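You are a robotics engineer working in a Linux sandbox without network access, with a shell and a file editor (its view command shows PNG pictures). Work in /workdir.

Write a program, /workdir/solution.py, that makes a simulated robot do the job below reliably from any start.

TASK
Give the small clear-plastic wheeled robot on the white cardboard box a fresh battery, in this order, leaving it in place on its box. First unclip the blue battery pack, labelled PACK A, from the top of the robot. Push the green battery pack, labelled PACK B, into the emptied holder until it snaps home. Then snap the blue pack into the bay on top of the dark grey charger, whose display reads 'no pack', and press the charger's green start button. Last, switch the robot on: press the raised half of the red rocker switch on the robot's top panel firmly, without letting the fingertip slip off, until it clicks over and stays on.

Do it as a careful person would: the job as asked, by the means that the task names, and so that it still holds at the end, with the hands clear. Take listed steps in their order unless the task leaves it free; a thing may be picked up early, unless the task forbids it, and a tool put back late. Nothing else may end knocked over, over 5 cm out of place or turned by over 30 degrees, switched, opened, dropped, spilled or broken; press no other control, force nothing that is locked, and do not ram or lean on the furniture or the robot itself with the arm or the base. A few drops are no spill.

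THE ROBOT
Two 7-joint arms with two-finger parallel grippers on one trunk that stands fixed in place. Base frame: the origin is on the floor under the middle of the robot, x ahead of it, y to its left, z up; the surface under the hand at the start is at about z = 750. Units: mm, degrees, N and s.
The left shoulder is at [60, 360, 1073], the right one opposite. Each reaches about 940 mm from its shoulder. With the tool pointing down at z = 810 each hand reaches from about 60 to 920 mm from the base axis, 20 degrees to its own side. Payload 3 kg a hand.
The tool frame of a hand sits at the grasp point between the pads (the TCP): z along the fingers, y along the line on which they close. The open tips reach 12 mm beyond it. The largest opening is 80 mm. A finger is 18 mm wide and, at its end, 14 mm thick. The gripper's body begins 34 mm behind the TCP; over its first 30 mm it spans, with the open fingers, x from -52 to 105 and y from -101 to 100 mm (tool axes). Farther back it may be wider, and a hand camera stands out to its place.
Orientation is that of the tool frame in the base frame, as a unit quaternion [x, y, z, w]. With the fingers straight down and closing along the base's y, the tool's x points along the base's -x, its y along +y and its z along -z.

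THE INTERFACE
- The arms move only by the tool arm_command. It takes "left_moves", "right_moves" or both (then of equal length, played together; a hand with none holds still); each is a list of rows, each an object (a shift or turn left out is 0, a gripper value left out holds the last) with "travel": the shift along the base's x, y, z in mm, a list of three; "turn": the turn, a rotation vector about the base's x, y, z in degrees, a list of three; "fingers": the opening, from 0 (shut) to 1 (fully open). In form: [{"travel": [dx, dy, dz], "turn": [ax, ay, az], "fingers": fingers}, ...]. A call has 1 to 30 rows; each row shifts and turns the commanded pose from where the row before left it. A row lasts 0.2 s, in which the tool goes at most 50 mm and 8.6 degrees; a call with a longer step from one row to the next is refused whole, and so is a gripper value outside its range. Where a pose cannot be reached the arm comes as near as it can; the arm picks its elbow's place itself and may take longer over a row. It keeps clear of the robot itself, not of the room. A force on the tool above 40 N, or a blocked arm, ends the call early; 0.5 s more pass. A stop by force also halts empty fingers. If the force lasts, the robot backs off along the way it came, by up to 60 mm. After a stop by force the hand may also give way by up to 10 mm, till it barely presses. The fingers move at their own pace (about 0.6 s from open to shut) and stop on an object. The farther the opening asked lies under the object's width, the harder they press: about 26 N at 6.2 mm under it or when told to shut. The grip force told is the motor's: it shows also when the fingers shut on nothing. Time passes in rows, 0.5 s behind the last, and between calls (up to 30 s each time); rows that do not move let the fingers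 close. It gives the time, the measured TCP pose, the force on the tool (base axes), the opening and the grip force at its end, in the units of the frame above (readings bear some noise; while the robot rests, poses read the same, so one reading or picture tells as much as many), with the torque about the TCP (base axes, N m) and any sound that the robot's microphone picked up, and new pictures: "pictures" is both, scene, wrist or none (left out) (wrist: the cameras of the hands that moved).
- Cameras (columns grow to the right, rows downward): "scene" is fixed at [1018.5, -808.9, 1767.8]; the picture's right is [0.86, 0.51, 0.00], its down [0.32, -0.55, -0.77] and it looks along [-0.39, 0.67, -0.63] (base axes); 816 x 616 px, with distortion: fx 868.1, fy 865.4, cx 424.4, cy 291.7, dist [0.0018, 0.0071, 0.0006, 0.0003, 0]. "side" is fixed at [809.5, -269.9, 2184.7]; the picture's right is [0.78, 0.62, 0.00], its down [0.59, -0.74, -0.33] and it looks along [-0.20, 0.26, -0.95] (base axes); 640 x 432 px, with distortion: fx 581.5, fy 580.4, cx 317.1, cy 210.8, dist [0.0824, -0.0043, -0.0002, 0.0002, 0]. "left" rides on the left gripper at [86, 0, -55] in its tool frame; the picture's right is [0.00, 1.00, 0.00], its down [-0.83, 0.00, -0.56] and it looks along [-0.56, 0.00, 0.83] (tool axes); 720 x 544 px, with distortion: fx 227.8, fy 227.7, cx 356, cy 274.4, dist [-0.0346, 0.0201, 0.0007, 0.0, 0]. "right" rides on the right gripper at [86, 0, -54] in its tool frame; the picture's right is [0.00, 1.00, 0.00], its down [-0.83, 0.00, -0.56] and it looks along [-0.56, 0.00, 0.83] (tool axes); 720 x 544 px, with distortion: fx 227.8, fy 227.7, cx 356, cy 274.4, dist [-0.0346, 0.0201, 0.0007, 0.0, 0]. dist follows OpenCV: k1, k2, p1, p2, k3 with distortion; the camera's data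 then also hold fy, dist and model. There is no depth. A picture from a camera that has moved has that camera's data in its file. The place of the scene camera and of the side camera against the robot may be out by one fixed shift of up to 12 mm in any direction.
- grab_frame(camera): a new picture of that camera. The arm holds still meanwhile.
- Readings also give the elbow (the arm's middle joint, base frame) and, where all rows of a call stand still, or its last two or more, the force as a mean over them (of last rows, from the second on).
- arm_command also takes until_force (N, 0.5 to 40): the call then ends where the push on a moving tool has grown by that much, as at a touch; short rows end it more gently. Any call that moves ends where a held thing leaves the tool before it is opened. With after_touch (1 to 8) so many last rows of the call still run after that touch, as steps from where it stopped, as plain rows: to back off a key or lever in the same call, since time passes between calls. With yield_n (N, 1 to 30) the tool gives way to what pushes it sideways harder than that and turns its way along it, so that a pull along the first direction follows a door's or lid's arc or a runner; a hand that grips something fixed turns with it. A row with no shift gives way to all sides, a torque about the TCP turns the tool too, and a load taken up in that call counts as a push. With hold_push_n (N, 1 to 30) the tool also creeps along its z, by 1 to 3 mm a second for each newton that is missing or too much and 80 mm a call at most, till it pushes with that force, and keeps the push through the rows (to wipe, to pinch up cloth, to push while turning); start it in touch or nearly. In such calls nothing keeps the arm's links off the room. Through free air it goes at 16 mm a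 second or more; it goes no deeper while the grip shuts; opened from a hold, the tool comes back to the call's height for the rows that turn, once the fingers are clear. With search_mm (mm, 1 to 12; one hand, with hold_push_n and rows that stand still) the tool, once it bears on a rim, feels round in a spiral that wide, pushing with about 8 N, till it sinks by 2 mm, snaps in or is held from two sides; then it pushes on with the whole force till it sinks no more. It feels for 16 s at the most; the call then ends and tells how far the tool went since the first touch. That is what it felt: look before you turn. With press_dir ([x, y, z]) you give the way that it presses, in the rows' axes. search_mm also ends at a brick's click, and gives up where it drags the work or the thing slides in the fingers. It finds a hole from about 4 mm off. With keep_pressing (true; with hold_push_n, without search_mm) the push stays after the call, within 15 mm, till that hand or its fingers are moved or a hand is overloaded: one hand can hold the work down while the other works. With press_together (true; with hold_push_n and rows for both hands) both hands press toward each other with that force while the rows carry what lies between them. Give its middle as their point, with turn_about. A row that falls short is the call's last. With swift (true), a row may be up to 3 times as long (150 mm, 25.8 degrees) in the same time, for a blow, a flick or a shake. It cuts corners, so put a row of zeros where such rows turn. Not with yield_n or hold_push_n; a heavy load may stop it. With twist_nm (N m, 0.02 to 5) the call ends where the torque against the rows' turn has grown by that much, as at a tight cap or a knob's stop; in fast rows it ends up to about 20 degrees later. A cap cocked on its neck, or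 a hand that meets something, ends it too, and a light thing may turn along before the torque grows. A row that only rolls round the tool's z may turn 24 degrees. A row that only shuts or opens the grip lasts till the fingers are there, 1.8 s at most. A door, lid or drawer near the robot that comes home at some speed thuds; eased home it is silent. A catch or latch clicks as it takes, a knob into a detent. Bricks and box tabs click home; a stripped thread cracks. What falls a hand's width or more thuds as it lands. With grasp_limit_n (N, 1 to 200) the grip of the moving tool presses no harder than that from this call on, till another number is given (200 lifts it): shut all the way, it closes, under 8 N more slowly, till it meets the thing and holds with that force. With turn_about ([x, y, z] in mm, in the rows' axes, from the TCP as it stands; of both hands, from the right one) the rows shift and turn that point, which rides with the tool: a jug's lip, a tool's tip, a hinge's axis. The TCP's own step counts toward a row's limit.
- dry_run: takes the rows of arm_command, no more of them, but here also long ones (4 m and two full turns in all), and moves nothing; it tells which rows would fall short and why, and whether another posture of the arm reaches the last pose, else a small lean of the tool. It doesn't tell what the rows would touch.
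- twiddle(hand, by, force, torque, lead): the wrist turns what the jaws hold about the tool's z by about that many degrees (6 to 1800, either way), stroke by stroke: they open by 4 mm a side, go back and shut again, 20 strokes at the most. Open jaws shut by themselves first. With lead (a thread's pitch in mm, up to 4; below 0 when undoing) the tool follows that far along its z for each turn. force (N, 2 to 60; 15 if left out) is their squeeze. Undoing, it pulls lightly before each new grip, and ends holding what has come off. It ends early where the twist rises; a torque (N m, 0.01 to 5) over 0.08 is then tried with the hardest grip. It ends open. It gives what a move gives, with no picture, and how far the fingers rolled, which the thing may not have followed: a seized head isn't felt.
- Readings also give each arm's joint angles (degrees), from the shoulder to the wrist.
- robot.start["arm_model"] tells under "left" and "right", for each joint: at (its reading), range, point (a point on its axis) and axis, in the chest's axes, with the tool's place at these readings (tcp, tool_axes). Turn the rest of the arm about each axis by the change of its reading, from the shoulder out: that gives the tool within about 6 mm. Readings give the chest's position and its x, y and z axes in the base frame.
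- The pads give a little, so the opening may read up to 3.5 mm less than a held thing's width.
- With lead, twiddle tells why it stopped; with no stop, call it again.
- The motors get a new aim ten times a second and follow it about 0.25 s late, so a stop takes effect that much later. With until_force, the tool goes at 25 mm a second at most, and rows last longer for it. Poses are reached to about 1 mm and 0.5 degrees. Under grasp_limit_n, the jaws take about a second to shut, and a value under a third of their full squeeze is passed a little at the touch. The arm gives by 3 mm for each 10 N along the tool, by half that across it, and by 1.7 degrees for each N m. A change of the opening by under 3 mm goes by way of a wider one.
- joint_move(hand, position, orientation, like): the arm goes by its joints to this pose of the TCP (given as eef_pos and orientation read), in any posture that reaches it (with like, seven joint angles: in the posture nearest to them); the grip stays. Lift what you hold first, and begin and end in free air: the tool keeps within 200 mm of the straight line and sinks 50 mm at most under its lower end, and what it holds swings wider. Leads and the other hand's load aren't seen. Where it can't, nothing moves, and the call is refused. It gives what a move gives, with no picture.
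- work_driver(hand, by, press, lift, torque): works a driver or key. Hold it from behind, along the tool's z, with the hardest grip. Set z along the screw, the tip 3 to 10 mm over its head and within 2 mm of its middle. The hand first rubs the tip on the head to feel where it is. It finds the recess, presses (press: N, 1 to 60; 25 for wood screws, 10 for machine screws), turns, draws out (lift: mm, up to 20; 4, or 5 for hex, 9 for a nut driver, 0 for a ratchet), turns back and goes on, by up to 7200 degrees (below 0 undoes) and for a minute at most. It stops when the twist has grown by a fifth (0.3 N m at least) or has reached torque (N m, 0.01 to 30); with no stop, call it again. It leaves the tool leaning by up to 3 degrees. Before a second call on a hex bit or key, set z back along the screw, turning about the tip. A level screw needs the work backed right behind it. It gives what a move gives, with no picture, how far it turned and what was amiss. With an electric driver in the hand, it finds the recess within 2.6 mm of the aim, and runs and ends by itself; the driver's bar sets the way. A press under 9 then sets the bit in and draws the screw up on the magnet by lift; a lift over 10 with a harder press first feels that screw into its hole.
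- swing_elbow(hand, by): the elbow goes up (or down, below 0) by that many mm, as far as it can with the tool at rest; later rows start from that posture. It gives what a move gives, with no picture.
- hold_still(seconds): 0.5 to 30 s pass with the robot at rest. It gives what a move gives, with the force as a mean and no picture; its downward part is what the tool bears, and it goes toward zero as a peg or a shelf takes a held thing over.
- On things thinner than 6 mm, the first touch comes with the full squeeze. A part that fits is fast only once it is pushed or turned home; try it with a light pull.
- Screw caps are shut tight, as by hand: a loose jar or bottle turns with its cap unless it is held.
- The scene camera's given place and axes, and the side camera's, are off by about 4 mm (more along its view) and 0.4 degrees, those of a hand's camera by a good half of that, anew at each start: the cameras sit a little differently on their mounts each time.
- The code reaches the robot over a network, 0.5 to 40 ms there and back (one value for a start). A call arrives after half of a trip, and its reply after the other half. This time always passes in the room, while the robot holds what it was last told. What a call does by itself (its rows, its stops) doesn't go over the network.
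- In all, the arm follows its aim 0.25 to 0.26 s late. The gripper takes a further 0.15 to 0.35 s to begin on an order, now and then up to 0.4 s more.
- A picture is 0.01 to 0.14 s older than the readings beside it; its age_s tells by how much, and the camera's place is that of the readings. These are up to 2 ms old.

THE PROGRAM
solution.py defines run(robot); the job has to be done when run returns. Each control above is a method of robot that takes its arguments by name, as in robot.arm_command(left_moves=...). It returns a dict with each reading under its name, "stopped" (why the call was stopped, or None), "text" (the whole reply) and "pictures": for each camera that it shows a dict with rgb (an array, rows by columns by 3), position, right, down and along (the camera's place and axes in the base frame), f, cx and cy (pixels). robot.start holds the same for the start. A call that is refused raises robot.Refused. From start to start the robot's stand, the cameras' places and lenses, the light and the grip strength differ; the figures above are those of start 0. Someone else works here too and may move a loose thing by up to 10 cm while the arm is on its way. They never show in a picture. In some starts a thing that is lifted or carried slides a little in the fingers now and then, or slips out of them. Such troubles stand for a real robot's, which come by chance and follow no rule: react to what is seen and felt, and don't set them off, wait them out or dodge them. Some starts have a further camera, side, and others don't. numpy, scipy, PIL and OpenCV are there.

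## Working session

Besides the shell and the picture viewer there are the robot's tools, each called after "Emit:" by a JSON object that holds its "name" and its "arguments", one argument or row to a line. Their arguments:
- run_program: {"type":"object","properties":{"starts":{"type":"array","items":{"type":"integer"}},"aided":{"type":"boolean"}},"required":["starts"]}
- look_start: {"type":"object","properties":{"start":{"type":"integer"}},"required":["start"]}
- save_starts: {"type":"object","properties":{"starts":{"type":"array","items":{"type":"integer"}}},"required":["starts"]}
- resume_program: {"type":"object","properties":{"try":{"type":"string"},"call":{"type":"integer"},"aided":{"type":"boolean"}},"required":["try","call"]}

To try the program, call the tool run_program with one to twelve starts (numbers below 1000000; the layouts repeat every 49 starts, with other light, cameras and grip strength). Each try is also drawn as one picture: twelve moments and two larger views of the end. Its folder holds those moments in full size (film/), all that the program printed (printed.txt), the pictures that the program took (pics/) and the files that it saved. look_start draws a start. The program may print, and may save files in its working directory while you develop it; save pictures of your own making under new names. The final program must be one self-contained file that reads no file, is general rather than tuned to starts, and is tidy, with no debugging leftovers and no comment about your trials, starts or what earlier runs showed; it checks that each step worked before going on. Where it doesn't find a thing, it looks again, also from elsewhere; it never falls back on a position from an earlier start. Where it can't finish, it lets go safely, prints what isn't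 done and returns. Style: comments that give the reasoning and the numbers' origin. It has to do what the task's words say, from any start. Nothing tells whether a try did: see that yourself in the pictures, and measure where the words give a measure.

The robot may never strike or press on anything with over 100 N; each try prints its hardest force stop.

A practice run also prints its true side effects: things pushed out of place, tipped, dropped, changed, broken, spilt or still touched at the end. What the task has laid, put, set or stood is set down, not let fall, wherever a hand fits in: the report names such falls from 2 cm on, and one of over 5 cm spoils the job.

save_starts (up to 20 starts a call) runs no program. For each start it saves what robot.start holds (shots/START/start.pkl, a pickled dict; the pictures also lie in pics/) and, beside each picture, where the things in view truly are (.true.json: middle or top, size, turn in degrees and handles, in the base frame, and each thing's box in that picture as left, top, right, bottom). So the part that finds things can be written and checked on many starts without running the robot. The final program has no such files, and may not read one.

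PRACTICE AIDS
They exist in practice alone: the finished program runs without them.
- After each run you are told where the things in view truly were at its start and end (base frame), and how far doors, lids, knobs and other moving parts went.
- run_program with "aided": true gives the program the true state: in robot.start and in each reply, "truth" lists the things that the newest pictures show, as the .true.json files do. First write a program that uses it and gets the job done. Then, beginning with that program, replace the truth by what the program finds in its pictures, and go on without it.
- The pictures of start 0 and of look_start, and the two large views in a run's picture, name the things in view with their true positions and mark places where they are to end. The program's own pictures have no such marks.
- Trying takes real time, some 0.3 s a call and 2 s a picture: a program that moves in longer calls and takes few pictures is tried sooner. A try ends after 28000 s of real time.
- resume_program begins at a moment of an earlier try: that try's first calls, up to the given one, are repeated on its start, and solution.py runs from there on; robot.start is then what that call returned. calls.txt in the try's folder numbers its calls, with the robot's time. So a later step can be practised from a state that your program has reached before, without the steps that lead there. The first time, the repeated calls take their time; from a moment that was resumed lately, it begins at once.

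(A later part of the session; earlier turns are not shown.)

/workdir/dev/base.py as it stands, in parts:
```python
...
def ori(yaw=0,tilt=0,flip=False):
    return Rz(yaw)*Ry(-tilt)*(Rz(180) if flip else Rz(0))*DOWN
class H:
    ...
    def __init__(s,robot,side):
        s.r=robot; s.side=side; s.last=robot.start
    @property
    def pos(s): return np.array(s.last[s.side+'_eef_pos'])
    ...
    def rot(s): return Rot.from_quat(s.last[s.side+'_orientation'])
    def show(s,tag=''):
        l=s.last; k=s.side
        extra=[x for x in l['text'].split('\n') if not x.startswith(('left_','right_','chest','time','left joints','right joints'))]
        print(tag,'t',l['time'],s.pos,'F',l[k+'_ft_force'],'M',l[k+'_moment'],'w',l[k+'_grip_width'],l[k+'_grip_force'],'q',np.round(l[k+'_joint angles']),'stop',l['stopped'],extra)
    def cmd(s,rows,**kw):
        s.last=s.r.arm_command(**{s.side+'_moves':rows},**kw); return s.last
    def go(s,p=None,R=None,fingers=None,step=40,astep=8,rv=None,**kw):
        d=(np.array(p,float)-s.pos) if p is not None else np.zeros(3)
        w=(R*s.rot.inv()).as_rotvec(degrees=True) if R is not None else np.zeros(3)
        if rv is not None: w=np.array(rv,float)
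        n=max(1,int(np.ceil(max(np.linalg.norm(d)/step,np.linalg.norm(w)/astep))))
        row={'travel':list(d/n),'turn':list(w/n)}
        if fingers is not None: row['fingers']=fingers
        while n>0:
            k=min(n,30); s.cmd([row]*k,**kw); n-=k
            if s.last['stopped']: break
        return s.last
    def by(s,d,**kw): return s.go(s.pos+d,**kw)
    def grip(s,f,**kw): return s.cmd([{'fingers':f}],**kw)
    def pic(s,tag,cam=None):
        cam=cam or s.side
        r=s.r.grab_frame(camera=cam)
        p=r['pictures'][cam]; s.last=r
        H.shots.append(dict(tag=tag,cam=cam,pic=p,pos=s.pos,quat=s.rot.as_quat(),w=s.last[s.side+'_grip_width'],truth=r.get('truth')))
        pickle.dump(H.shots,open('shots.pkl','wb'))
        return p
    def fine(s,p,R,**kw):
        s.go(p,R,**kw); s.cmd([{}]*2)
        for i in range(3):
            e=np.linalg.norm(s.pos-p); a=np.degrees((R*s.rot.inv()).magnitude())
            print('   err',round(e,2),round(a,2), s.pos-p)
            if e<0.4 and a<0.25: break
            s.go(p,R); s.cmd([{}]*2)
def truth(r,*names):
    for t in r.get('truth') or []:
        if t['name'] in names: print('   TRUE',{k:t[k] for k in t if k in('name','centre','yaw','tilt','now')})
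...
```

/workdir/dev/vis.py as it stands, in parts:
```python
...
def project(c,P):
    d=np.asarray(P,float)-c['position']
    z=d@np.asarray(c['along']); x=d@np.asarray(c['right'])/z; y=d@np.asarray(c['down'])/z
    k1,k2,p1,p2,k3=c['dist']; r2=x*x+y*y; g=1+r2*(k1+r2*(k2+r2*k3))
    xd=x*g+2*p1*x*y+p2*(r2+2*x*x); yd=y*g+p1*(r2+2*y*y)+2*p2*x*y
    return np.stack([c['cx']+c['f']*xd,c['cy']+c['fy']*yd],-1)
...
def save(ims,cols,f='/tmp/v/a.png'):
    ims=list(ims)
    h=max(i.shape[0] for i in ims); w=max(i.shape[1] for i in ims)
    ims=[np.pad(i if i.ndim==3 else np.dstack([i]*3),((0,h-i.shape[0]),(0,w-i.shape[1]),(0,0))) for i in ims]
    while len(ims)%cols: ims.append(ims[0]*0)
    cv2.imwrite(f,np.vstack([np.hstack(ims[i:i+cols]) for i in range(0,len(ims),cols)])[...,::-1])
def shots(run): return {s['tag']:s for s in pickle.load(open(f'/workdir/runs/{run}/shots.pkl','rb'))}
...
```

Emit:
{"name": "run_program", "arguments": {
  "starts": [1],
  "aided": true
}}

```text
start 1: the program crashed; ended at 11 s after 10 calls; force stops 0; side effects: none; picture: runs/004_start1/film.png
truly, at the start (base frame, mm): wheeled chassis middle [881.0, 238.0, 857.0], turned -90.0 degrees; pack charger middle [662.0, -250.0, 774.0], turned -90.0 degrees; charger start button middle [633.0, -289.0, 785.0], slid to -0.0 (shut 0.0, open 2.0); chassis power switch middle [858.0, 266.0, 924.0], turned to -12.0 degrees (shut -12.0, open 12.0); roller button middle [854.0, 246.0, 922.0], slid to -0.0 (shut 0.0, open 2.0); kick button middle [854.0, 226.0, 922.0], slid to -0.0 (shut 0.0, open 2.0); speed dial middle [857.0, 200.0, 928.0], turned to 0.0 degrees (shut 0.0, open 270.0); zero button middle [886.0, 262.0, 922.0], slid to -0.0 (shut 0.0, open 2.0);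 wooden gear middle [808.0, 281.0, 837.0], turned to 0.0 degrees (shut 0.0, open 360.0); orange ball middle [625.0, 230.0, 785.0], turned -90.0 degrees; battery pack middle [924.0, 232.0, 930.0], turned -90.0 degrees; dribbler roller middle [810.0, 229.0, 828.0], turned to -0.0 degrees (shut 0.0, open 360.0); parts dish middle [625.0, 230.0, 767.0], turned -90.0 degrees
truly, at the end (base frame, mm): wheeled chassis middle [881.0, 238.0, 857.0], turned -90.0 degrees; pack charger middle [662.0, -250.0, 774.0], turned -90.0 degrees; charger start button middle [633.0, -289.0, 785.0], slid to -0.0 (shut 0.0, open 2.0); chassis power switch middle [858.0, 266.0, 924.0], turned to -12.0 degrees (shut -12.0, open 12.0); battery pack middle [924.0, 232.0, 930.0], turned -90.0 degrees; zero button middle [886.0, 262.0, 922.0], slid to -0.0 (shut 0.0, open 2.0); speed dial middle [857.0, 200.0, 928.0], turned to 0.0 degrees (shut 0.0, open 270.0); kick button middle [854.0, 226.0, 922.0], slid to -0.0 (shut 0.0, open 2.0); roller button middle [854.0, 246.0, 922.0], slid to -0.0 (shut 0.0, open 2.0); wooden gear middle [808.0, 281.0, 837.0], turned to 0.0 degrees (shut 0.0, open 360.0); dribbler roller middle [810.0, 229.0, 828.0], turned to -0.0 degrees (shut 0.0, open 360.0); kicker plate middle [824.0, 230.0, 802.0], slid to -0.0 (shut 0.0, open 12.0); third spoked wheel middle [960.0, 284.0, 806.0], turned to 0.0 degrees (shut 0.0, open 360.0); fourth spoked wheel middle [960.0, 176.0, 806.0], turned to -0.0 degrees (shut 0.0, open 360.0); second spoked wheel middle [838.0, 144.0, 806.0], turned to -0.0 degrees (shut 0.0, open 360.0); mailer box lid middle [860.0, 231.0, 782.0], turned to -0.0 degrees (shut 0.0, open 170.0)
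truly, parts that move: charger start button slides from 0 (shut) to 2 (open) mm: -0 at the start, -0 to -0 on the way, -0 at the end; chassis power switch turns from -12 (shut) to 12 (open) degrees: -12 at the start, -12 to -12 on the way, -12 at the end; roller button slides from 0 (shut) to 2 (open) mm: -0 at the start, -0 to -0 on the way, -0 at the end; kick button slides from 0 (shut) to 2 (open) mm: -0 at the start, -0 to -0 on the way, -0 at the end; speed dial turns from 0 (shut) to 270 (open) degrees: 0 at the start, 0 to 0 on the way, 0 at the end; zero button slides from 0 (shut) to 2 (open) mm: -0 at the start, -0 to -0 on the way, -0 at the end; wooden gear turns from 0 (shut) to 360 (open) degrees: 0 at the start, 0 to 0 on the way, 0 at the end; dribbler roller turns from 0 (shut) to 360 (open) degrees: -0 at the start, -0 to -0 on the way, -0 at the end
<class 'list'> [{'name': 'wheeled chassis', 'centre': [881.0, 238.0, 857.0], 'size': [185.0, 174.0, 141.0], 'yaw': -90.0, 'tilt': 0, 'foot_top_z': [787.0, 928.0]}, {'name': 'pack charger', 'centre': [662.0, -250.0, 774.0], 'size': [120.0, 105.0, 48.0], 'yaw': -90.0, 'tilt': 0, 'foot_top_z': [750.0, 798.0]}, {'name
flip t 2.4 [ 605.   270.9 1206.2] F [0.0, 0.2, -0.7] M [-0.01, 0.01, -0.01] w 79.9 0.0 q [   6.   -2.    3.  101.    0.   81. -171.] stop None []
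   err 2.2 0.68 [0.  1.9 1.1]
   err 0.67 0.12 [-0.4 -0.5  0.2]
   err 1.3 0.12 [ 0.7  0.  -1.1]
above t 10.8 [ 889.8  231.7 1005.1] F [-0.1, -0.3, 0.1] M [-0.04, 0.01, -0.02] w 79.9 0.0 q [   8.   46.    2.   67.   -9.   41. -166.] stop None []
Traceback (most recent call last):
  File "solution.py", line 65, in run
    L.fine(G+[-30,0,60],o); L.show('above'); L.pic('above')
                                             ~~~~~^^^^^^^^^
  File "solution.py", line 41, in pic
    H.shots.append(dict(tag=tag,cam=cam,pic=p,pos=s.pos,quat=s.rot.as_quat(),w=s.last[s.side+'_grip_width'],truth=r.get('truth')))
                                                  ^^^^^
  File "solution.py", line 15, in pos
    def pos(s): return np.array(s.last[s.side+'_eef_pos'])
                                ~~~~~~^^^^^^^^^^^^^^^^^^^
KeyError: 'left_eef_pos'
```

```bash
cd /workdir; python3 - <<'E'
s=open('dev/base.py').read()
s=s.replace("""        r=s.r.grab_frame(camera=cam)
        p=r['pictures'][cam]; s.last=r
""","""        r=s.cmd([{}],pictures='wrist') if cam==s.side else s.r.grab_frame(camera=cam)
        p=r['pictures'][cam]; s.seen=r
""")
s=s.replace("s.last=robot.start\n","s.last=robot.start; s.cp=s.pos; s.cr=s.rot\n")
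s=s.replace("""        s.last=s.r.arm_command(**{s.side+'_moves':rows},**kw); return s.last
""","""        s.last=s.r.arm_command(**{s.side+'_moves':rows},**kw)
        for r in rows:
            s.cp=s.cp+r.get('travel',[0,0,0]); s.cr=Rot.from_rotvec(r.get('turn',[0,0,0]),degrees=True)*s.cr
        if s.last['stopped']: s.cp=s.pos; s.cr=s.rot
        return s.last
""")
s=s.replace("print(tag,'t',l['time'],s.pos,","print(tag,'t',l['time'],s.pos,'lag',s.pos-s.cp,(s.rot*s.cr.inv()).as_rotvec(degrees=True),")
s=s.replace("""d=(np.array(p,float)-s.pos)""","""d=(np.array(p,float)-s.cp)""").replace("w=(R*s.rot.inv())","w=(R*s.cr.inv())").replace("s.go(s.pos+d,","s.go(s.cp+d,")
i=s.index("    def fine"); j=s.index("def truth")
s=s[:i]+"""    def fine(s,p,R,**kw):
        s.go(p,R,**kw); s.show('  f0'); s.cmd([{}]*2); s.show('  f1')
"""+s[j:]
open('dev/base.py','w').write(s)
E
cat dev/base.py > solution.py; cat >> solution.py <<'E'
def run(robot):
    L=H(robot,'left'); R=H(robot,'right')
    A=np.array([924,232,943.])
    L.go(L.pos,rv=[0,0,-180],astep=20); L.show('flip')
    o=ori(0,26,True)
    zt=o.apply([0,0,1])
    G=A+[0,0,3]-[4,0,0]
    L.fine(G+[-30,0,60],o); L.pic('above'); L.show('above')
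    L.cmd([{}]*10); L.show('wait')
    for d in ([0,.5,0],[0,.5,0],[0,-.5,0],[0,-.5,0],[.5,0,0],[.5,0,0],[-1,0,0],[0,0,1],[0,0,-1]):
        L.cmd([{'travel':d},{}]); L.show(str(d))
    L.fine(G+[0,0,25],o,step=15); L.pic('above2'); L.show('above2')
    L.go(G,o,step=5,until_force=4); L.show('down'); L.cmd([{}]*3); L.show('rest'); L.pic('open')
    L.grip(0); L.show('shut'); L.cmd([{}]*3); L.show('rest'); L.pic('shut'); L.pic('shut_s','scene')
    for i in range(14):
        L.cmd([{'travel':[0,0,1.5]},{},{}]); L.show('pull%d'%i)
    L.pic('pulled'); truth(L.seen,'battery pack','wheeled chassis'); L.pic('pulled_s','scene'); truth(L.seen,'battery pack','wheeled chassis')
E
```

```text
(no output)
```

Emit:
{"name": "run_program", "arguments": {
  "starts": [1],
  "aided": true
}}

```text
start 1: the program ran to its end; ended at 45 s after 40 calls; force stops 0; side effects: pack a is still touched; picture: runs/005_start1/film.png
truly, at the start (base frame, mm): wheeled chassis middle [881.0, 238.0, 857.0], turned -90.0 degrees; pack charger middle [662.0, -250.0, 774.0], turned -90.0 degrees; charger start button middle [633.0, -289.0, 785.0], slid to -0.0 (shut 0.0, open 2.0); chassis power switch middle [858.0, 266.0, 924.0], turned to -12.0 degrees (shut -12.0, open 12.0); roller button middle [854.0, 246.0, 922.0], slid to -0.0 (shut 0.0, open 2.0); kick button middle [854.0, 226.0, 922.0], slid to -0.0 (shut 0.0, open 2.0); speed dial middle [857.0, 200.0, 928.0], turned to 0.0 degrees (shut 0.0, open 270.0); zero button middle [886.0, 262.0, 922.0], slid to -0.0 (shut 0.0, open 2.0); wooden gear middle [808.0, 281.0, 837.0], turned to 0.0 degrees (shut 0.0, open 360.0); orange ball middle [625.0, 230.0, 785.0], turned -90.0 degrees; battery pack middle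 [924.0, 232.0, 930.0], turned -90.0 degrees; dribbler roller middle [810.0, 229.0, 828.0], turned to -0.0 degrees (shut 0.0, open 360.0); parts dish middle [625.0, 230.0, 767.0], turned -90.0 degrees
truly, at the end (base frame, mm): wheeled chassis middle [881.0, 237.0, 857.0], turned -90.0 degrees; pack charger middle [662.0, -250.0, 774.0], turned -90.0 degrees; charger start button middle [633.0, -289.0, 785.0], slid to -0.0 (shut 0.0, open 2.0); chassis power switch middle [858.0, 266.0, 924.0], turned to -12.0 degrees (shut -12.0, open 12.0); battery pack middle [924.0, 231.0, 951.0], turned -90.0 degrees; zero button middle [886.0, 262.0, 922.0], slid to -0.0 (shut 0.0, open 2.0); kick button middle [854.0, 226.0, 922.0], slid to -0.0 (shut 0.0, open 2.0); speed dial middle [857.0, 200.0, 928.0], turned to 0.0 degrees (shut 0.0, open 270.0); roller button middle [854.0, 246.0, 922.0], slid to -0.0 (shut 0.0, open 2.0); third spoked wheel middle [960.0, 283.0, 806.0], turned to 0.0 degrees (shut 0.0, open 360.0); fourth spoked wheel middle [960.0, 176.0, 806.0], turned to 0.0 degrees (shut 0.0, open 360.0); dribbler roller middle [810.0, 229.0, 828.0], turned to -0.0 degrees (shut 0.0, open 360.0); wooden gear middle [808.0, 281.0, 837.0], turned to 0.0 degrees (shut 0.0, open 360.0); kicker plate middle [824.0, 230.0, 802.0], slid to -0.0 (shut 0.0, open 12.0); mailer box lid middle [860.0, 231.0, 782.0], turned to -0.0 degrees (shut 0.0, open 170.0); second spoked wheel middle [838.0, 144.0, 806.0], turned to -0.0 degrees (shut 0.0, open 360.0)
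truly, parts that move: charger start button slides from 0 (shut) to 2 (open) mm: -0 at the start, -0 to -0 on the way, -0 at the end; chassis power switch turns from -12 (shut) to 12 (open) degrees: -12 at the start, -12 to -12 on the way, -12 at the end; roller button slides from 0 (shut) to 2 (open) mm: -0 at the start, -0 to -0 on the way, -0 at the end; kick button slides from 0 (shut) to 2 (open) mm: -0 at the start, -0 to -0 on the way, -0 at the end; speed dial turns from 0 (shut) to 270 (open) degrees: 0 at the start, 0 to 0 on the way, 0 at the end; zero button slides from 0 (shut) to 2 (open) mm: -0 at the start, -0 to -0 on the way, -0 at the end; wooden gear turns from 0 (shut) to 360 (open) degrees: 0 at the start, 0 to 0 on the way, 0 at the end; dribbler roller turns from 0 (shut) to 360 (open) degrees: -0 at the start, -0 to -0 on the way, -0 at the end
1] [ 0.2 -0.   0.1] F [-0.1, 0.4, -0.3] M [0.01, 0.02, 0.01] w 71.6 33.6 q [   8.   59.    3.   52.   -9.   43. -166.] stop None ['heard: pop']
pull3 t 32.4 [919.8 231.  952.3] lag [-0.2 -1.   0.3] [0.2 0.1 0.1] F [-0.5, -0.7, -1.4] M [-0.01, 0.02, 0.0] w 71.6 34.0 q [   8.   59.    3.   52.   -9.   43. -166.] stop None []
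pull4 t 33.6 [919.9 232.1 954. ] lag [-0.1  0.1  0.5] [0.2 0.1 0.1] F [-0.3, 0.5, -1.8] M [-0.02, 0.01, 0.03] w 71.6 33.8 q [   8.   59.    3.   53.   -9.   43. -166.] stop None []
pull5 t 34.7 [919.8 231.9 955.5] lag [-0.2 -0.1  0.5] [0.2 0.1 0.1] F [0.8, 1.2, -1.5] M [0.01, -0.02, 0.03] w 71.6 34.3 q [   8.   59.    3.   53.   -9.   43. -166.] stop None []
pull6 t 35.9 [919.7 232.  957.2] lag [-0.3  0.   0.7] [0.2 0.1 0.1] F [-0.9, 0.4, -1.5] M [0.0, -0.01, 0.01] w 71.6 33.4 q [   8.   59.    3.   52.   -9.   44. -166.] stop None []
pull7 t 37.0 [920.2 230.9 958.6] lag [ 0.2 -1.1  0.6] [0.2 0.1 0.1] F [-0.2, 0.1, -0.5] M [-0.02, 0.0, -0.01] w 71.6 34.3 q [   8.   59.    3.   52.   -9.   44. -166.] stop None []
pull8 t 38.1 [920.  231.2 959.5] lag [ 0.  -0.8  0. ] [0.2 0.1 0.1] F [0.4, 0.3, -1.2] M [-0.02, 0.0, 0.02] w 71.6 34.2 q [   8.   59.    3.   52.   -9.   44. -166.] stop None []
pull9 t 39.3 [920.  231.2 961.1] lag [ 0.  -0.8  0.1] [0.2 0.1 0.1] F [0.1, 1.0, 0.2] M [-0.02, -0.02, -0.01] w 71.6 33.6 q [   8.   58.    3.   52.   -9.   44. -166.] stop None []
pull10 t 40.4 [920.  231.3 962.7] lag [ 0.  -0.7  0.2] [0.2 0.1 0.1] F [1.2, 0.5, -0.3] M [0.0, 0.0, -0.02] w 71.6 34.2 q [   8.   58.    3.   52.   -9.   44. -166.] stop None []
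pull11 t 41.5 [920.  231.3 964.3] lag [ 0.  -0.7  0.3] [0.2 0.1 0.1] F [-0.8, -0.1, -0.1] M [-0.01, -0.03, 0.01] w 71.6 34.1 q [   8.   58.    3.   52.   -9.   44. -166.] stop None []
pull12 t 42.7 [920.1 231.4 966. ] lag [ 0.1 -0.6  0.5] [0.2 0.1 0.1] F [0.0, 0.0, -0.9] M [0.01, 0.0, 0.03] w 71.6 33.9 q [   8.   58.    3.   52.   -9.   44. -166.] stop None []
pull13 t 43.8 [920.2 231.4 967.9] lag [ 0.2 -0.6  0.9] [0.2 0.1 0.1] F [0.7, -0.3, 0.7] M [0.01, 0.01, -0.04] w 71.6 33.4 q [   8.   58.    3.   52.   -9.   45. -166.] stop None []
   TRUE {'name': 'wheeled chassis', 'centre': [881.0, 237.0, 857.0], 'yaw': -90.0, 'tilt': 0}
   TRUE {'name': 'battery pack', 'centre': [924.0, 231.0, 951.0], 'yaw': -90.0, 'tilt': 0}
   TRUE {'name': 'wheeled chassis', 'centre': [881.0, 237.0, 857.0], 'yaw': -90.0, 'tilt': 0}
   TRUE {'name': 'battery pack', 'centre': [924.0, 231.0, 951.0], 'yaw': -90.0, 'tilt': 0}
```

```bash
cd /workdir; head -28 runs/005_start1/printed.txt | sed 's/ q \[[^]]*\]//'; cat > /tmp/t.py <<'E'
import sys; sys.path.insert(0,'/workdir/dev')
from vis import *
S=shots('005_start1')
ims=[cv2.resize(S[k]['pic']['rgb'][130:450,190:530],None,fx=1.8,fy=1.8,interpolation=cv2.INTER_CUBIC) for k in('above','above2','open','shut','pulled')]
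c=S['shut_s']['pic']; u,v=project(c,[924,232,950]).astype(int)
ims.append(cv2.resize(c['rgb'][v-80:v+80,u-85:u+85],None,fx=3.6,fy=3.6,interpolation=cv2.INTER_CUBIC))
save(ims,3)
E
python3 /tmp/t.py
```

```text
flip t 2.4 [ 605.   270.9 1206.2] lag [ 0.2 -0.3  1. ] [ 0.1  0.  -0.6] F [0.0, 0.2, -0.7] M [-0.01, 0.01, -0.01] w 79.9 0.0 stop None []
  f0 t 4.9 [ 889.6  232.6 1007.4] lag [-0.4  0.6  1.4] [-0.2  0.2  0.2] F [-0.3, 0.2, -0.7] M [-0.01, 0.01, 0.0] w 79.9 0.1 stop None []
  f1 t 5.8 [ 889.5  232.7 1007.6] lag [-0.5  0.7  1.6] [-0.2  0.1  0.2] F [0.1, 0.6, 0.1] M [0.02, 0.02, -0.07] w 79.9 0.1 stop None []
above t 6.6 [ 889.5  232.7 1007.5] lag [-0.5  0.7  1.5] [-0.2  0.1  0.2] F [-0.5, 0.1, -0.7] M [-0.03, -0.01, 0.02] w 79.9 0.0 stop None []
wait t 9.1 [ 889.5  232.6 1007.6] lag [-0.5  0.6  1.6] [-0.2  0.1  0.2] F [0.6, 0.5, 0.6] M [-0.02, 0.01, -0.02] w 79.9 0.0 stop None []
[0, 0.5, 0] t 10.1 [ 890.4  233.1 1007.1] lag [0.4 0.6 1.1] [-0.2  0.1  0.2] F [0.9, 0.4, -1.1] M [0.01, -0.02, 0.02] w 79.9 0.0 stop None []
[0, 0.5, 0] t 11.0 [ 890.4  233.1 1007.2] lag [0.4 0.1 1.2] [-0.2  0.1  0.2] F [0.6, 0.0, 0.7] M [-0.02, 0.01, -0.02] w 79.9 0.0 stop None []
[0, -0.5, 0] t 11.9 [ 890.4  233.1 1005.9] lag [ 0.4  0.6 -0.1] [-0.2  0.1  0.2] F [-0.9, -0.3, -0.7] M [-0.01, 0.01, -0.03] w 79.9 0.1 stop None []
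[0, -0.5, 0] t 12.9 [ 889.8  231.8 1006. ] lag [-0.2 -0.2  0. ] [-0.2  0.1  0.2] F [-0.3, 0.1, 0.1] M [-0.03, -0.03, -0.02] w 79.9 0.1 stop None []
[0.5, 0, 0] t 13.8 [ 890.6  232.  1006.1] lag [0.1 0.  0.1] [-0.2  0.1  0.2] F [-0.4, 0.1, 0.5] M [-0.01, 0.04, 0.0] w 79.9 0.0 stop None []
[0.5, 0, 0] t 14.8 [ 890.9  231.1 1006.1] lag [-0.1 -0.9  0.1] [-0.2  0.1  0.2] F [0.1, -0.1, 0.3] M [0.01, 0.0, -0.01] w 79.9 0.0 stop None []
[-1, 0, 0] t 15.7 [ 890.9  231.2 1006.2] lag [ 0.9 -0.8  0.2] [-0.2  0.1  0.2] F [0.6, 0.2, -0.3] M [-0.01, 0.0, -0.01] w 79.9 0.1 stop None []
[0, 0, 1] t 16.6 [ 890.9  231.3 1007.2] lag [ 0.9 -0.7  0.2] [-0.2  0.1  0.2] F [-0.2, -0.2, -0.3] M [0.02, 0.01, 0.0] w 79.9 0.1 stop None []
[0, 0, -1] t 17.6 [ 890.2  231.  1006.4] lag [ 0.2 -1.   0.4] [-0.2  0.1  0.2] F [-0.3, -0.4, 0.7] M [0.02, 0.01, 0.0] w 79.9 0.0 stop None []
  f0 t 18.9 [921.4 231.5 972.1] lag [ 1.4 -0.5  1.1] [-0.3  0.2  0.2] F [0.9, 0.0, -0.7] M [-0.01, 0.01, 0.0] w 79.9 0.1 stop None []
  f1 t 19.9 [921.4 231.6 971.8] lag [ 1.4 -0.4  0.8] [-0.2  0.1  0.2] F [0.2, -1.1, -1.4] M [-0.01, 0.0, 0.0] w 79.9 0.0 stop None []
above2 t 20.6 [921.4 231.5 971.8] lag [ 1.4 -0.5  0.8] [-0.2  0.1  0.2] F [-0.8, -0.3, 0.2] M [0.0, 0.0, 0.03] w 79.9 0.0 stop None []
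down t 22.4 [920.3 231.5 946.3] lag [ 0.3 -0.5  0.3] [-0.2  0.1  0.2] F [-0.3, 0.6, 0.1] M [0.03, 0.01, 0.04] w 79.9 0.0 stop None []
rest t 23.5 [920.3 231.5 946.4] lag [ 0.3 -0.5  0.4] [-0.2  0.1  0.2] F [-0.6, -0.2, 0.7] M [-0.01, -0.01, -0.02] w 79.9 0.0 stop None []
shut t 25.9 [920.3 231.8 946.4] lag [ 0.3 -0.2  0.4] [-0.3  0.1  0.2] F [-0.5, 0.0, -0.5] M [-0.02, -0.04, -0.05] w 71.6 34.0 stop None []
rest t 27.1 [920.3 231.8 946.5] lag [ 0.3 -0.2  0.5] [-0.3  0.1  0.2] F [-0.4, 0.7, 0.0] M [0.0, 0.01, 0.0] w 71.6 34.0 stop None []
pull0 t 29.0 [920.3 231.8 946.5] lag [ 0.3 -0.2 -1. ] [-0.3  0.1  0.2] F [-0.8, -0.1, -2.5] M [0.02, -0.02, 0.02] w 71.6 33.5 stop None []
pull1 t 30.1 [919.9 231.6 946.6] lag [-0.1 -0.4 -2.4] [-0.3  0.1  0.2] F [-0.1, -0.3, -6.5] M [0.0, -0.09, -0.05] w 71.6 33.5 stop None []
pull2 t 31.3 [919.9 230.8 951.6] lag [-0.1 -1.2  1.1] [ 0.2 -0.   0.1] F [-0.1, 0.4, -0.3] M [0.01, 0.02, 0.01] w 71.6 33.6 stop None ['heard: pop']
pull3 t 32.4 [919.8 231.  952.3] lag [-0.2 -1.   0.3] [0.2 0.1 0.1] F [-0.5, -0.7, -1.4] M [-0.01, 0.02, 0.0] w 71.6 34.0 stop None []
pull4 t 33.6 [919.9 232.1 954. ] lag [-0.1  0.1  0.5] [0.2 0.1 0.1] F [-0.3, 0.5, -1.8] M [-0.02, 0.01, 0.03] w 71.6 33.8 stop None []
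pull5 t 34.7 [919.8 231.9 955.5] lag [-0.2 -0.1  0.5] [0.2 0.1 0.1] F [0.8, 1.2, -1.5] M [0.01, -0.02, 0.03] w 71.6 34.3 stop None []
pull6 t 35.9 [919.7 232.  957.2] lag [-0.3  0.   0.7] [0.2 0.1 0.1] F [-0.9, 0.4, -1.5] M [0.0, -0.01, 0.01] w 71.6 33.4 stop None []
```

View /tmp/v/a.png

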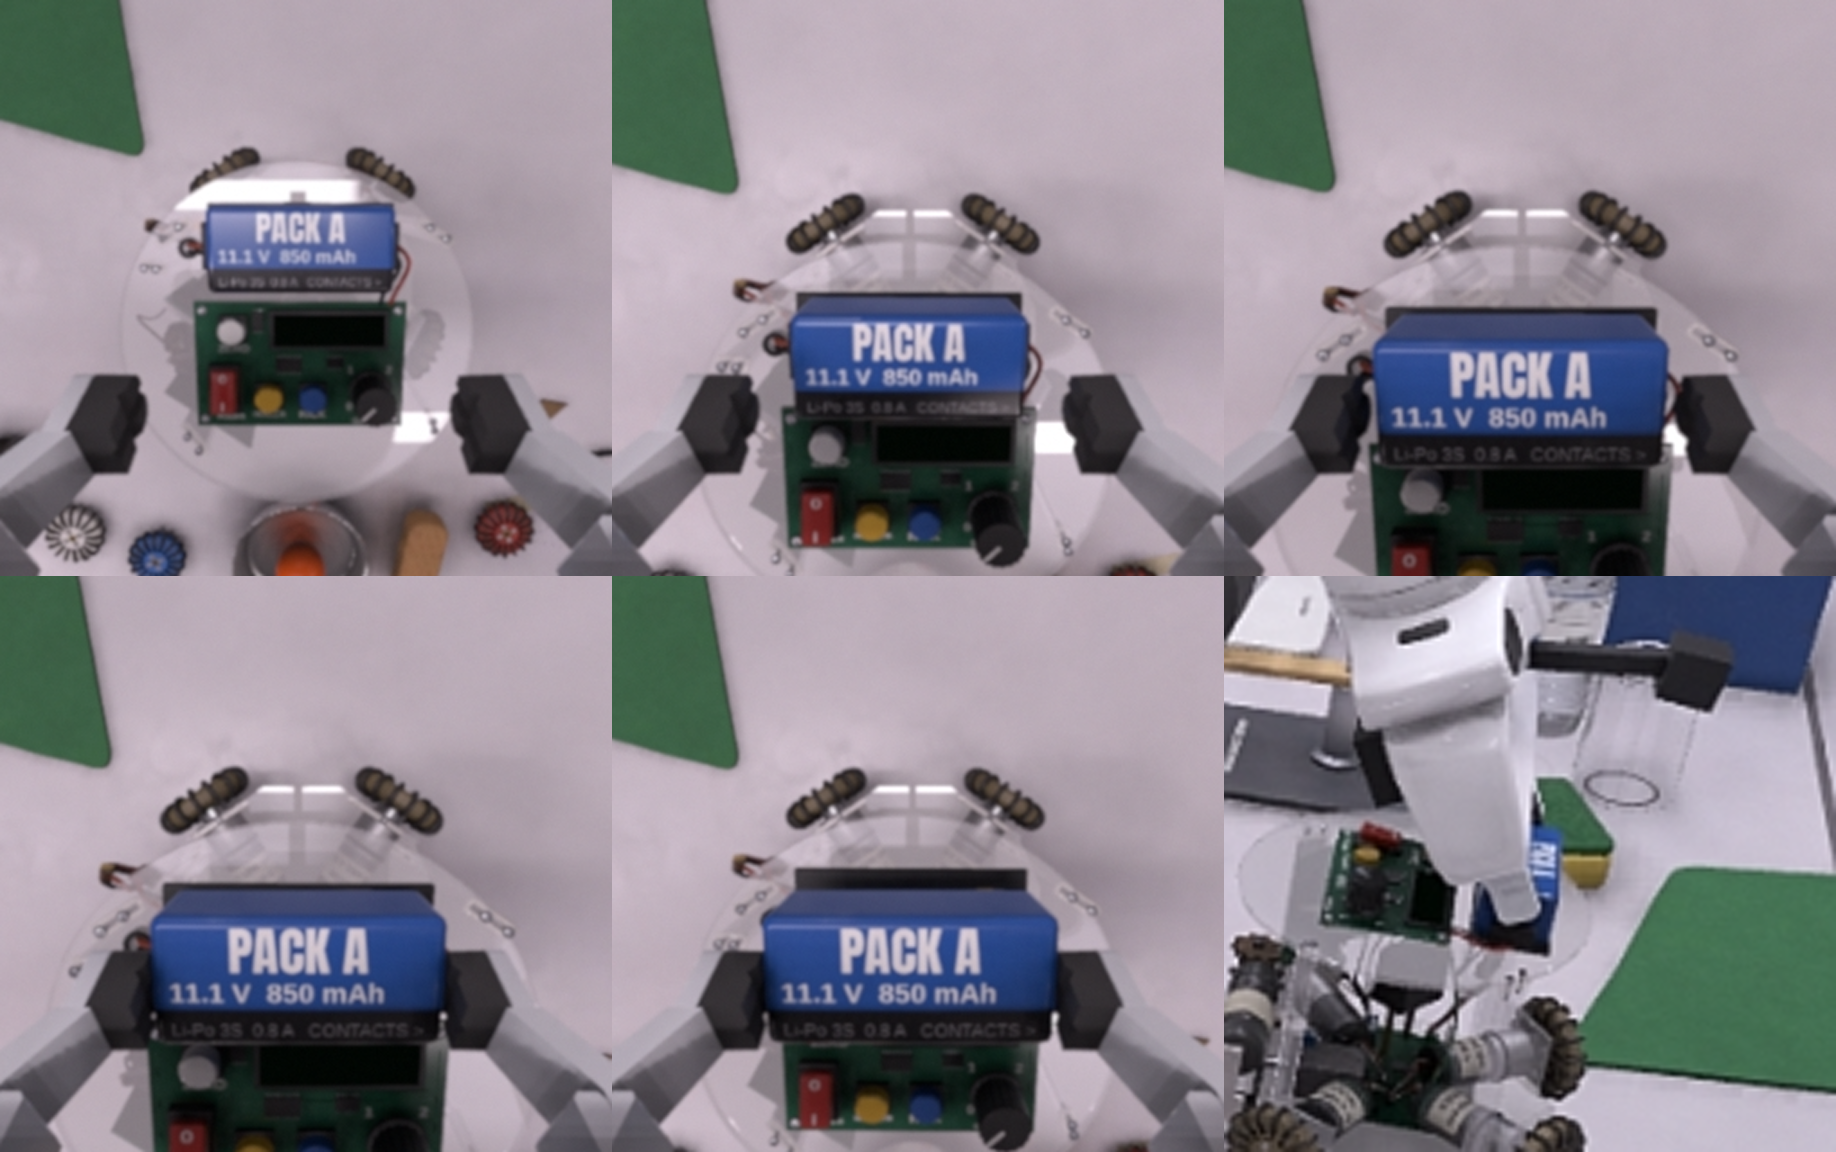

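```bash
cd /workdir; tail -3 runs/005_start1/calls.txt; cat dev/base.py > solution.py; cat >> solution.py <<'E'
def brief(L,tag):
    l=L.last; print(tag,L.pos,'cmd',L.cp,'F',l['left_ft_force'],'M',l['left_moment'],'w',l['left_grip_width'],l['stopped'],[x for x in l['text'].split('\n') if 'heard' in x])
def run(robot):
    print(robot.start.keys())
    robot.start=robot.hold_still(seconds=0.5)
    L=H(robot,'left')
    o=ori(0,26,True)
    G=np.array([920.2,231.5,946.4])
    for i,d in enumerate([[0,0,45],[-30,0,45],[-45,0,35],[-20,0,70]]):
        L.go(G+d,o,step=20); L.pic('e%d'%i)
    for off in ([0,0],[0,1.5],[0,3],[3,0],[6,0],[0,-2]):
        print('OFFSET',off)
        L.go(G+[*off,16],o,step=20); 
        for i in range(12):
            L.cmd([{'travel':[0,0,-2]},{},{}]); brief(L,'  dn%d'%i)
            if L.last['left_ft_force'][2]>22 or L.last['stopped']: break
        L.pic('in%s'%off); truth(L.seen,'battery pack','wheeled chassis')
        L.go(np.r_[L.cp[:2],G[2]+18],step=3); brief(L,'  up')
E
```

```text
38 43.8 s arm_command
39 44.6 s arm_command
40 44.6 s grab_frame
```

Emit:
{"name": "resume_program", "arguments": {
  "try": "005_start1",
  "call": 43,
  "aided": true
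}}

```text
refused: call: 1 to 40 in that try
```

Emit:
{"name": "resume_program", "arguments": {
  "try": "005_start1",
  "call": 39,
  "aided": true
}}

```text
start 1: the program ran to its end; ended at 160 s after 99 calls; force stops 0; side effects: pack a is still touched; picture: runs/006_start1/film.png
truly, at the start (base frame, mm): wheeled chassis middle [881.0, 238.0, 857.0], turned -90.0 degrees; pack charger middle [662.0, -250.0, 774.0], turned -90.0 degrees; charger start button middle [633.0, -289.0, 785.0], slid to -0.0 (shut 0.0, open 2.0); chassis power switch middle [858.0, 266.0, 924.0], turned to -12.0 degrees (shut -12.0, open 12.0); roller button middle [854.0, 246.0, 922.0], slid to -0.0 (shut 0.0, open 2.0); kick button middle [854.0, 226.0, 922.0], slid to -0.0 (shut 0.0, open 2.0); speed dial middle [857.0, 200.0, 928.0], turned to 0.0 degrees (shut 0.0, open 270.0); zero button middle [886.0, 262.0, 922.0], slid to -0.0 (shut 0.0, open 2.0); wooden gear middle [808.0, 281.0, 837.0], turned to 0.0 degrees (shut 0.0, open 360.0); orange ball middle [625.0, 230.0, 785.0], turned -90.0 degrees; battery pack middle [924.0, 232.0, 930.0], turned -90.0 degrees; dribbler roller middle [810.0, 229.0, 828.0], turned to -0.0 degrees (shut 0.0, open 360.0); parts dish middle [625.0, 230.0, 767.0], turned -90.0 degrees
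truly, at the end (base frame, mm): wheeled chassis middle [883.0, 239.0, 857.0], turned -90.0 degrees; pack charger middle [662.0, -250.0, 774.0], turned -90.0 degrees; charger start button middle [633.0, -289.0, 785.0], slid to -0.0 (shut 0.0, open 2.0); chassis power switch middle [860.0, 267.0, 924.0], turned to -12.0 degrees (shut -12.0, open 12.0); battery pack middle [924.0, 229.0, 949.0], turned -91.0 degrees; zero button middle [888.0, 263.0, 922.0], slid to -0.0 (shut 0.0, open 2.0); speed dial middle [859.0, 201.0, 928.0], turned to 0.0 degrees (shut 0.0, open 270.0); kick button middle [856.0, 227.0, 922.0], slid to -0.0 (shut 0.0, open 2.0); roller button middle [856.0, 247.0, 922.0], slid to -0.0 (shut 0.0, open 2.0); fourth spoked wheel middle [962.0, 177.0, 806.0], turned to -0.0 degrees (shut 0.0, open 360.0); third spoked wheel middle [962.0, 285.0, 806.0], turned to 0.0 degrees (shut 0.0, open 360.0); dribbler roller middle [812.0, 231.0, 828.0], turned to -0.0 degrees (shut 0.0, open 360.0); wooden gear middle [810.0, 283.0, 838.0], turned to 0.0 degrees (shut 0.0, open 360.0); kicker plate middle [826.0, 232.0, 802.0], slid to -0.0 (shut 0.0, open 12.0); mailer box lid middle [861.0, 231.0, 782.0], turned to -0.0 degrees (shut 0.0, open 170.0); second spoked wheel middle [839.0, 145.0, 806.0], turned to -0.0 degrees (shut 0.0, open 360.0)
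truly, parts that move: charger start button slides from 0 (shut) to 2 (open) mm: -0 at the start, -0 to -0 on the way, -0 at the end; chassis power switch turns from -12 (shut) to 12 (open) degrees: -12 at the start, -12 to -12 on the way, -12 at the end; roller button slides from 0 (shut) to 2 (open) mm: -0 at the start, -0 to -0 on the way, -0 at the end; kick button slides from 0 (shut) to 2 (open) mm: -0 at the start, -0 to -0 on the way, -0 at the end; speed dial turns from 0 (shut) to 270 (open) degrees: 0 at the start, 0 to 0 on the way, 0 at the end; zero button slides from 0 (shut) to 2 (open) mm: -0 at the start, -0 to -0 on the way, -0 at the end; wooden gear turns from 0 (shut) to 360 (open) degrees: 0 at the start, 0 to 0 on the way, 0 at the end; dribbler roller turns from 0 (shut) to 360 (open) degrees: -0 at the start, -0 to -0 on the way, -0 at the end
6.2 231.5 948.4] F [1.4, -1.0, 8.3] M [-0.33, 0.0, -0.02] w 71.5 None []
  dn7 [926.7 231.8 956. ] cmd [926.2 231.5 946.4] F [-0.1, 0.2, 10.9] M [-0.44, 0.06, -0.01] w 71.5 None []
  dn8 [926.4 231.9 955.6] cmd [926.2 231.5 944.4] F [-0.4, 0.1, 12.2] M [-0.49, 0.08, 0.01] w 71.5 None []
  dn9 [926.5 232.  955.5] cmd [926.2 231.5 942.4] F [0.4, 1.0, 15.6] M [-0.57, 0.09, 0.0] w 71.5 None []
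  dn10 [926.8 232.  955.4] cmd [926.2 231.5 940.4] F [-0.2, 0.2, 17.0] M [-0.61, 0.12, -0.04] w 71.5 None []
  dn11 [926.8 231.9 955.3] cmd [926.2 231.5 938.4] F [0.3, -0.1, 18.5] M [-0.7, 0.14, 0.04] w 71.5 None []
   TRUE {'name': 'wheeled chassis', 'centre': [883.0, 240.0, 857.0], 'yaw': -90.0, 'tilt': 0}
   TRUE {'name': 'battery pack', 'centre': [931.0, 231.0, 939.0], 'yaw': -91.0, 'tilt': 2}
  up [925.9 232.2 965.3] cmd [926.2 231.5 964.4] F [-0.3, -0.6, -1.2] M [-0.01, 0.0, -0.03] w 71.5 None []
OFFSET [0, -2]
  dn0 [919.3 229.8 961.4] cmd [920.2 229.5 960.4] F [0.1, 0.7, -0.2] M [-0.02, 0.03, -0.02] w 71.5 None []
  dn1 [919.6 229.8 959.1] cmd [920.2 229.5 958.4] F [0.9, 1.0, -1.8] M [-0.02, -0.01, -0.02] w 71.5 None []
  dn2 [919.6 229.6 957.1] cmd [920.2 229.5 956.4] F [1.1, -0.3, -0.4] M [0.06, 0.0, 0.02] w 71.5 None []
  dn3 [919.7 229.6 956.8] cmd [920.2 229.5 954.4] F [0.0, 0.0, 2.7] M [-0.08, -0.09, -0.01] w 71.5 None []
  dn4 [919.9 229.5 956.6] cmd [920.2 229.5 952.4] F [-0.6, 1.1, 3.3] M [-0.15, -0.06, -0.03] w 71.5 None []
  dn5 [919.6 229.8 956.2] cmd [920.2 229.5 950.4] F [-0.6, -0.2, 6.2] M [-0.28, -0.02, -0.03] w 71.5 None []
  dn6 [919.9 229.6 956. ] cmd [920.2 229.5 948.4] F [-1.1, 0.6, 8.5] M [-0.35, -0.02, -0.04] w 71.5 None []
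  dn7 [920.  229.6 955.9] cmd [920.2 229.5 946.4] F [-1.1, -0.7, 11.6] M [-0.39, 0.0, -0.02] w 71.5 None []
  dn8 [919.7 229.5 955.7] cmd [920.2 229.5 944.4] F [0.3, 1.1, 13.3] M [-0.49, 0.02, -0.01] w 71.5 None []
  dn9 [920.4 229.3 955.9] cmd [920.2 229.5 942.4] F [-1.4, 1.5, 15.0] M [-0.53, 0.07, -0.02] w 71.5 None []
  dn10 [920.4 229.1 955.7] cmd [920.2 229.5 940.4] F [-0.4, 1.2, 17.2] M [-0.6, 0.03, -0.04] w 71.5 None []
  dn11 [921.1 228.8 955.2] cmd [920.2 229.5 938.4] F [-2.0, 1.2, 20.3] M [-0.75, 0.12, -0.1] w 71.5 None []
   TRUE {'name': 'wheeled chassis', 'centre': [883.0, 239.0, 857.0], 'yaw': -90.0, 'tilt': 0}
   TRUE {'name': 'battery pack', 'centre': [926.0, 228.0, 939.0], 'yaw': -91.0, 'tilt': 2}
  up [919.4 228.9 965.3] cmd [920.2 229.5 964.4] F [-0.4, -0.2, -1.1] M [0.02, -0.01, -0.01] w 71.5 None []
```

```bash
cd /workdir; sed -n 2,62p runs/006_start1/printed.txt | cut -c1-150; cat > /tmp/t.py <<'E'
import sys; sys.path.insert(0,'/workdir/dev')
from vis import *
S=shots('006_start1')
ims=[cv2.resize(S[k]['pic']['rgb'][150:400,210:510],None,fx=2,fy=2,interpolation=cv2.INTER_CUBIC) for k in list(S)[:6]]
save(ims,3)
E
python3 /tmp/t.py
```

```text
OFFSET [0, 0]
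  dn0 [919.9 232.  960.3] cmd [920.2 231.5 960.4] F [0.1, -0.8, -0.9] M [-0.01, -0.01, -0.01] w 71.5 None []
  dn1 [919.9 231.8 958.4] cmd [920.2 231.5 958.4] F [-0.3, -0.4, -1.0] M [0.0, -0.01, -0.01] w 71.5 None []
  dn2 [919.8 231.8 956.1] cmd [920.2 231.5 956.4] F [0.5, -0.1, -0.5] M [-0.01, -0.01, -0.02] w 71.5 None []
  dn3 [920.1 231.8 954.1] cmd [920.2 231.5 954.4] F [-0.4, -0.7, -0.1] M [0.03, 0.0, -0.03] w 71.5 None []
  dn4 [920.2 231.7 952.3] cmd [920.2 231.5 952.4] F [-0.7, -0.4, -0.8] M [0.0, 0.0, 0.02] w 71.5 None []
  dn5 [920.2 231.7 951. ] cmd [920.2 231.5 950.4] F [-0.6, 0.2, -0.1] M [-0.05, 0.01, 0.01] w 71.5 None []
  dn6 [920.3 231.8 948.9] cmd [920.2 231.5 948.4] F [0.1, -0.8, -0.5] M [0.01, 0.0, -0.01] w 71.5 None []
  dn7 [920.1 231.5 946.5] cmd [920.2 231.5 946.4] F [-0.8, 0.5, -1.0] M [-0.2, 0.07, 0.0] w 71.5 None ['heard: snap']
  dn8 [920.1 231.4 946.4] cmd [920.2 231.5 944.4] F [-0.1, 0.4, 2.6] M [-0.2, 0.14, -0.01] w 71.5 None []
  dn9 [920.1 231.4 946.4] cmd [920.2 231.5 942.4] F [0.1, 0.7, 5.6] M [-0.22, 0.17, -0.02] w 71.5 None []
  dn10 [920.2 231.3 946.3] cmd [920.2 231.5 940.4] F [0.2, 1.3, 8.0] M [-0.21, 0.31, 0.02] w 71.5 None []
  dn11 [920.3 231.3 946.3] cmd [920.2 231.5 938.4] F [-1.2, 0.0, 10.0] M [-0.15, 0.3, 0.0] w 71.5 None []
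   TRUE {'name': 'wheeled chassis', 'centre': [882.0, 237.0, 857.0], 'yaw': -90.0, 'tilt': 0}
   TRUE {'name': 'battery pack', 'centre': [925.0, 231.0, 930.0], 'yaw': -91.0, 'tilt': 0}
  up [920.5 231.1 964.2] cmd [920.2 231.5 964.4] F [-0.6, 0.8, -0.1] M [0.01, -0.01, -0.02] w 71.5 None ['heard: pop']
OFFSET [0, 1.5]
  dn0 [919.9 233.2 960. ] cmd [920.2 233.  960.4] F [0.4, -0.6, -0.3] M [0.0, 0.01, 0.0] w 71.5 None []
  dn1 [919.8 233.4 957.9] cmd [920.2 233.  958.4] F [0.4, 0.7, -0.4] M [0.01, -0.02, 0.02] w 71.5 None []
  dn2 [920.2 233.1 956.8] cmd [920.2 233.  956.4] F [0.5, -0.2, 2.2] M [0.08, -0.03, -0.02] w 71.5 None []
  dn3 [921.1 233.4 956.6] cmd [920.2 233.  954.4] F [0.3, -1.7, -0.9] M [-0.01, 0.01, -0.01] w 71.5 None []
  dn4 [919.7 233.1 951.7] cmd [920.2 233.  952.4] F [0.0, 0.5, -1.6] M [0.0, -0.02, -0.01] w 71.5 None []
  dn5 [919.8 233.  950.1] cmd [920.2 233.  950.4] F [0.3, 0.3, -0.8] M [0.02, 0.01, 0.01] w 71.5 None []
  dn6 [919.8 233.3 948.6] cmd [920.2 233.  948.4] F [-0.3, 1.5, -1.0] M [0.01, -0.04, -0.03] w 71.5 None []
  dn7 [919.9 233.2 946.6] cmd [920.2 233.  946.4] F [-0.3, 0.1, 0.7] M [-0.01, 0.04, -0.01] w 71.5 None []
  dn8 [919.9 232.  946.3] cmd [920.2 233.  944.4] F [-0.2, -1.4, 3.4] M [-0.22, 0.09, 0.06] w 71.5 None ['heard: snap']
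  dn9 [920.2 232.2 946.2] cmd [920.2 233.  942.4] F [-1.6, -1.1, 5.1] M [-0.17, 0.16, 0.07] w 71.5 None []
  dn10 [920.3 232.  946.2] cmd [920.2 233.  940.4] F [-1.2, -0.1, 6.8] M [-0.18, 0.17, 0.0] w 71.5 None []
  dn11 [920.2 232.2 946.2] cmd [920.2 233.  938.4] F [1.1, -0.2, 9.4] M [-0.14, 0.27, 0.02] w 71.5 None []
   TRUE {'name': 'wheeled chassis', 'centre': [881.0, 238.0, 857.0], 'yaw': -90.0, 'tilt': 0}
   TRUE {'name': 'battery pack', 'centre': [924.0, 232.0, 930.0], 'yaw': -91.0, 'tilt': 0}
  up [919.7 233.4 964.5] cmd [920.2 233.  964.4] F [-0.9, 0.2, -0.1] M [0.0, 0.0, 0.01] w 71.5 None ['heard: pop']
OFFSET [0, 3]
  dn0 [920.3 234.5 960.8] cmd [920.2 234.5 960.4] F [0.4, 0.2, -0.8] M [0.0, 0.02, -0.04] w 71.5 None []
  dn1 [919.9 234.6 958.4] cmd [920.2 234.5 958.4] F [-1.0, -0.1, -1.0] M [0.01, 0.0, 0.02] w 71.5 None []
  dn2 [919.9 234.6 957.2] cmd [920.2 234.5 956.4] F [0.0, 0.2, -0.9] M [-0.02, -0.02, -0.03] w 71.5 None []
  dn3 [919.9 234.7 955.1] cmd [920.2 234.5 954.4] F [-0.1, -0.2, -1.2] M [0.01, 0.02, 0.01] w 71.5 None []
  dn4 [920.2 234.4 952.6] cmd [920.2 234.5 952.4] F [-0.1, 0.6, -1.5] M [0.01, 0.01, -0.01] w 71.5 None []
  dn5 [920.2 234.4 951.4] cmd [920.2 234.5 950.4] F [0.3, 1.2, -0.6] M [-0.01, 0.01, -0.01] w 71.5 None []
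  dn6 [920.  234.6 949. ] cmd [920.2 234.5 948.4] F [-0.2, 0.0, -0.3] M [-0.02, -0.02, -0.02] w 71.5 None []
  dn7 [920.1 233.5 946.3] cmd [920.2 234.5 946.4] F [-1.4, -2.5, 0.5] M [-0.25, 0.07, 0.05] w 71.5 None ['heard: snap']
  dn8 [920.  233.9 946.3] cmd [920.2 234.5 944.4] F [0.1, -2.4, 2.8] M [-0.24, 0.03, 0.1] w 71.5 None []
  dn9 [919.9 234.4 946.4] cmd [920.2 234.5 942.4] F [0.7, -2.4, 5.1] M [-0.26, 0.13, 0.06] w 71.5 None []
  dn10 [920.  234.4 946.3] cmd [920.2 234.5 940.4] F [-0.6, -1.3, 7.7] M [-0.24, 0.15, 0.1] w 71.5 None []
  dn11 [920.1 234.7 946.3] cmd [920.2 234.5 938.4] F [0.1, -1.4, 10.3] M [-0.3, 0.18, 0.12] w 71.5 None []
   TRUE {'name': 'wheeled chassis', 'centre': [882.0, 240.0, 857.0], 'yaw': -90.0, 'tilt': 0}
   TRUE {'name': 'battery pack', 'centre': [925.0, 235.0, 929.0], 'yaw': -90.0, 'tilt': 0}
  up [920.3 234.2 964.3] cmd [920.2 234.5 964.4] F [0.8, 0.8, -0.1] M [-0.02, 0.02, 0.0] w 71.5 None ['heard: pop']
OFFSET [3, 0]
  dn0 [922.7 231.3 960.7] cmd [923.2 231.5 960.4] F [-0.5, 0.7, -0.3] M [-0.02, 0.0, -0.02] w 71.5 None []
  dn1 [922.8 231.3 958.6] cmd [923.2 231.5 958.4] F [-0.7, 0.7, -1.6] M [0.01, -0.01, 0.02] w 71.5 None []
  dn2 [922.8 231.2 957.6] cmd [923.2 231.5 956.4] F [-0.4, 0.8, 2.6] M [-0.11, -0.02, 0.0] w 71.5 None []
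  dn3 [922.6 231.5 957.4] cmd [923.2 231.5 954.4] F [0.8, 0.2, 5.1] M [-0.24, 0.01, 0.02] w 71.5 None []
  dn4 [922.7 231.7 957.2] cmd [923.2 231.5 952.4] F [-0.2, -1.0, 6.9] M [-0.27, 0.07, 0.01] w 71.5 None []
  dn5 [923.  231.6 957.1] cmd [923.2 231.5 950.4] F [-0.3, -0.4, 7.7] M [-0.25, 0.03, 0.0] w 71.5 None []
  dn6 [923.6 231.6 957. ] cmd [923.2 231.5 948.4] F [-1.6, 0.5, 10.8] M [-0.35, 0.12, -0.06] w 71.5 None []
  dn7 [923.5 231.4 956.9] cmd [923.2 231.5 946.4] F [-0.1, 0.0, 12.6] M [-0.46, 0.11, -0.05] w 71.5 None []
  dn8 [923.2 231.5 956.7] cmd [923.2 231.5 944.4] F [0.6, -1.4, 15.3] M [-0.57, 0.11, 0.03] w 71.5 None []
  dn9 [923.5 231.5 956.5] cmd [923.2 231.5 942.4] F [-0.5, 0.5, 17.4] M [-0.62, 0.19, -0.02] w 71.5 None []
  dn10 [923.4 231.4 956.4] cmd [923.2 231.5 940.4] F [0.1, 0.1, 19.7] M [-0.68, 0.13, 0.01] w 71.5 None []
  dn11 [923.5 231.4 955.6] cmd [923.2 231.5 938.4] F [-1.1, 0.4, 21.1] M [-0.77, 0.16, 0.0] w 71.5 None []
```

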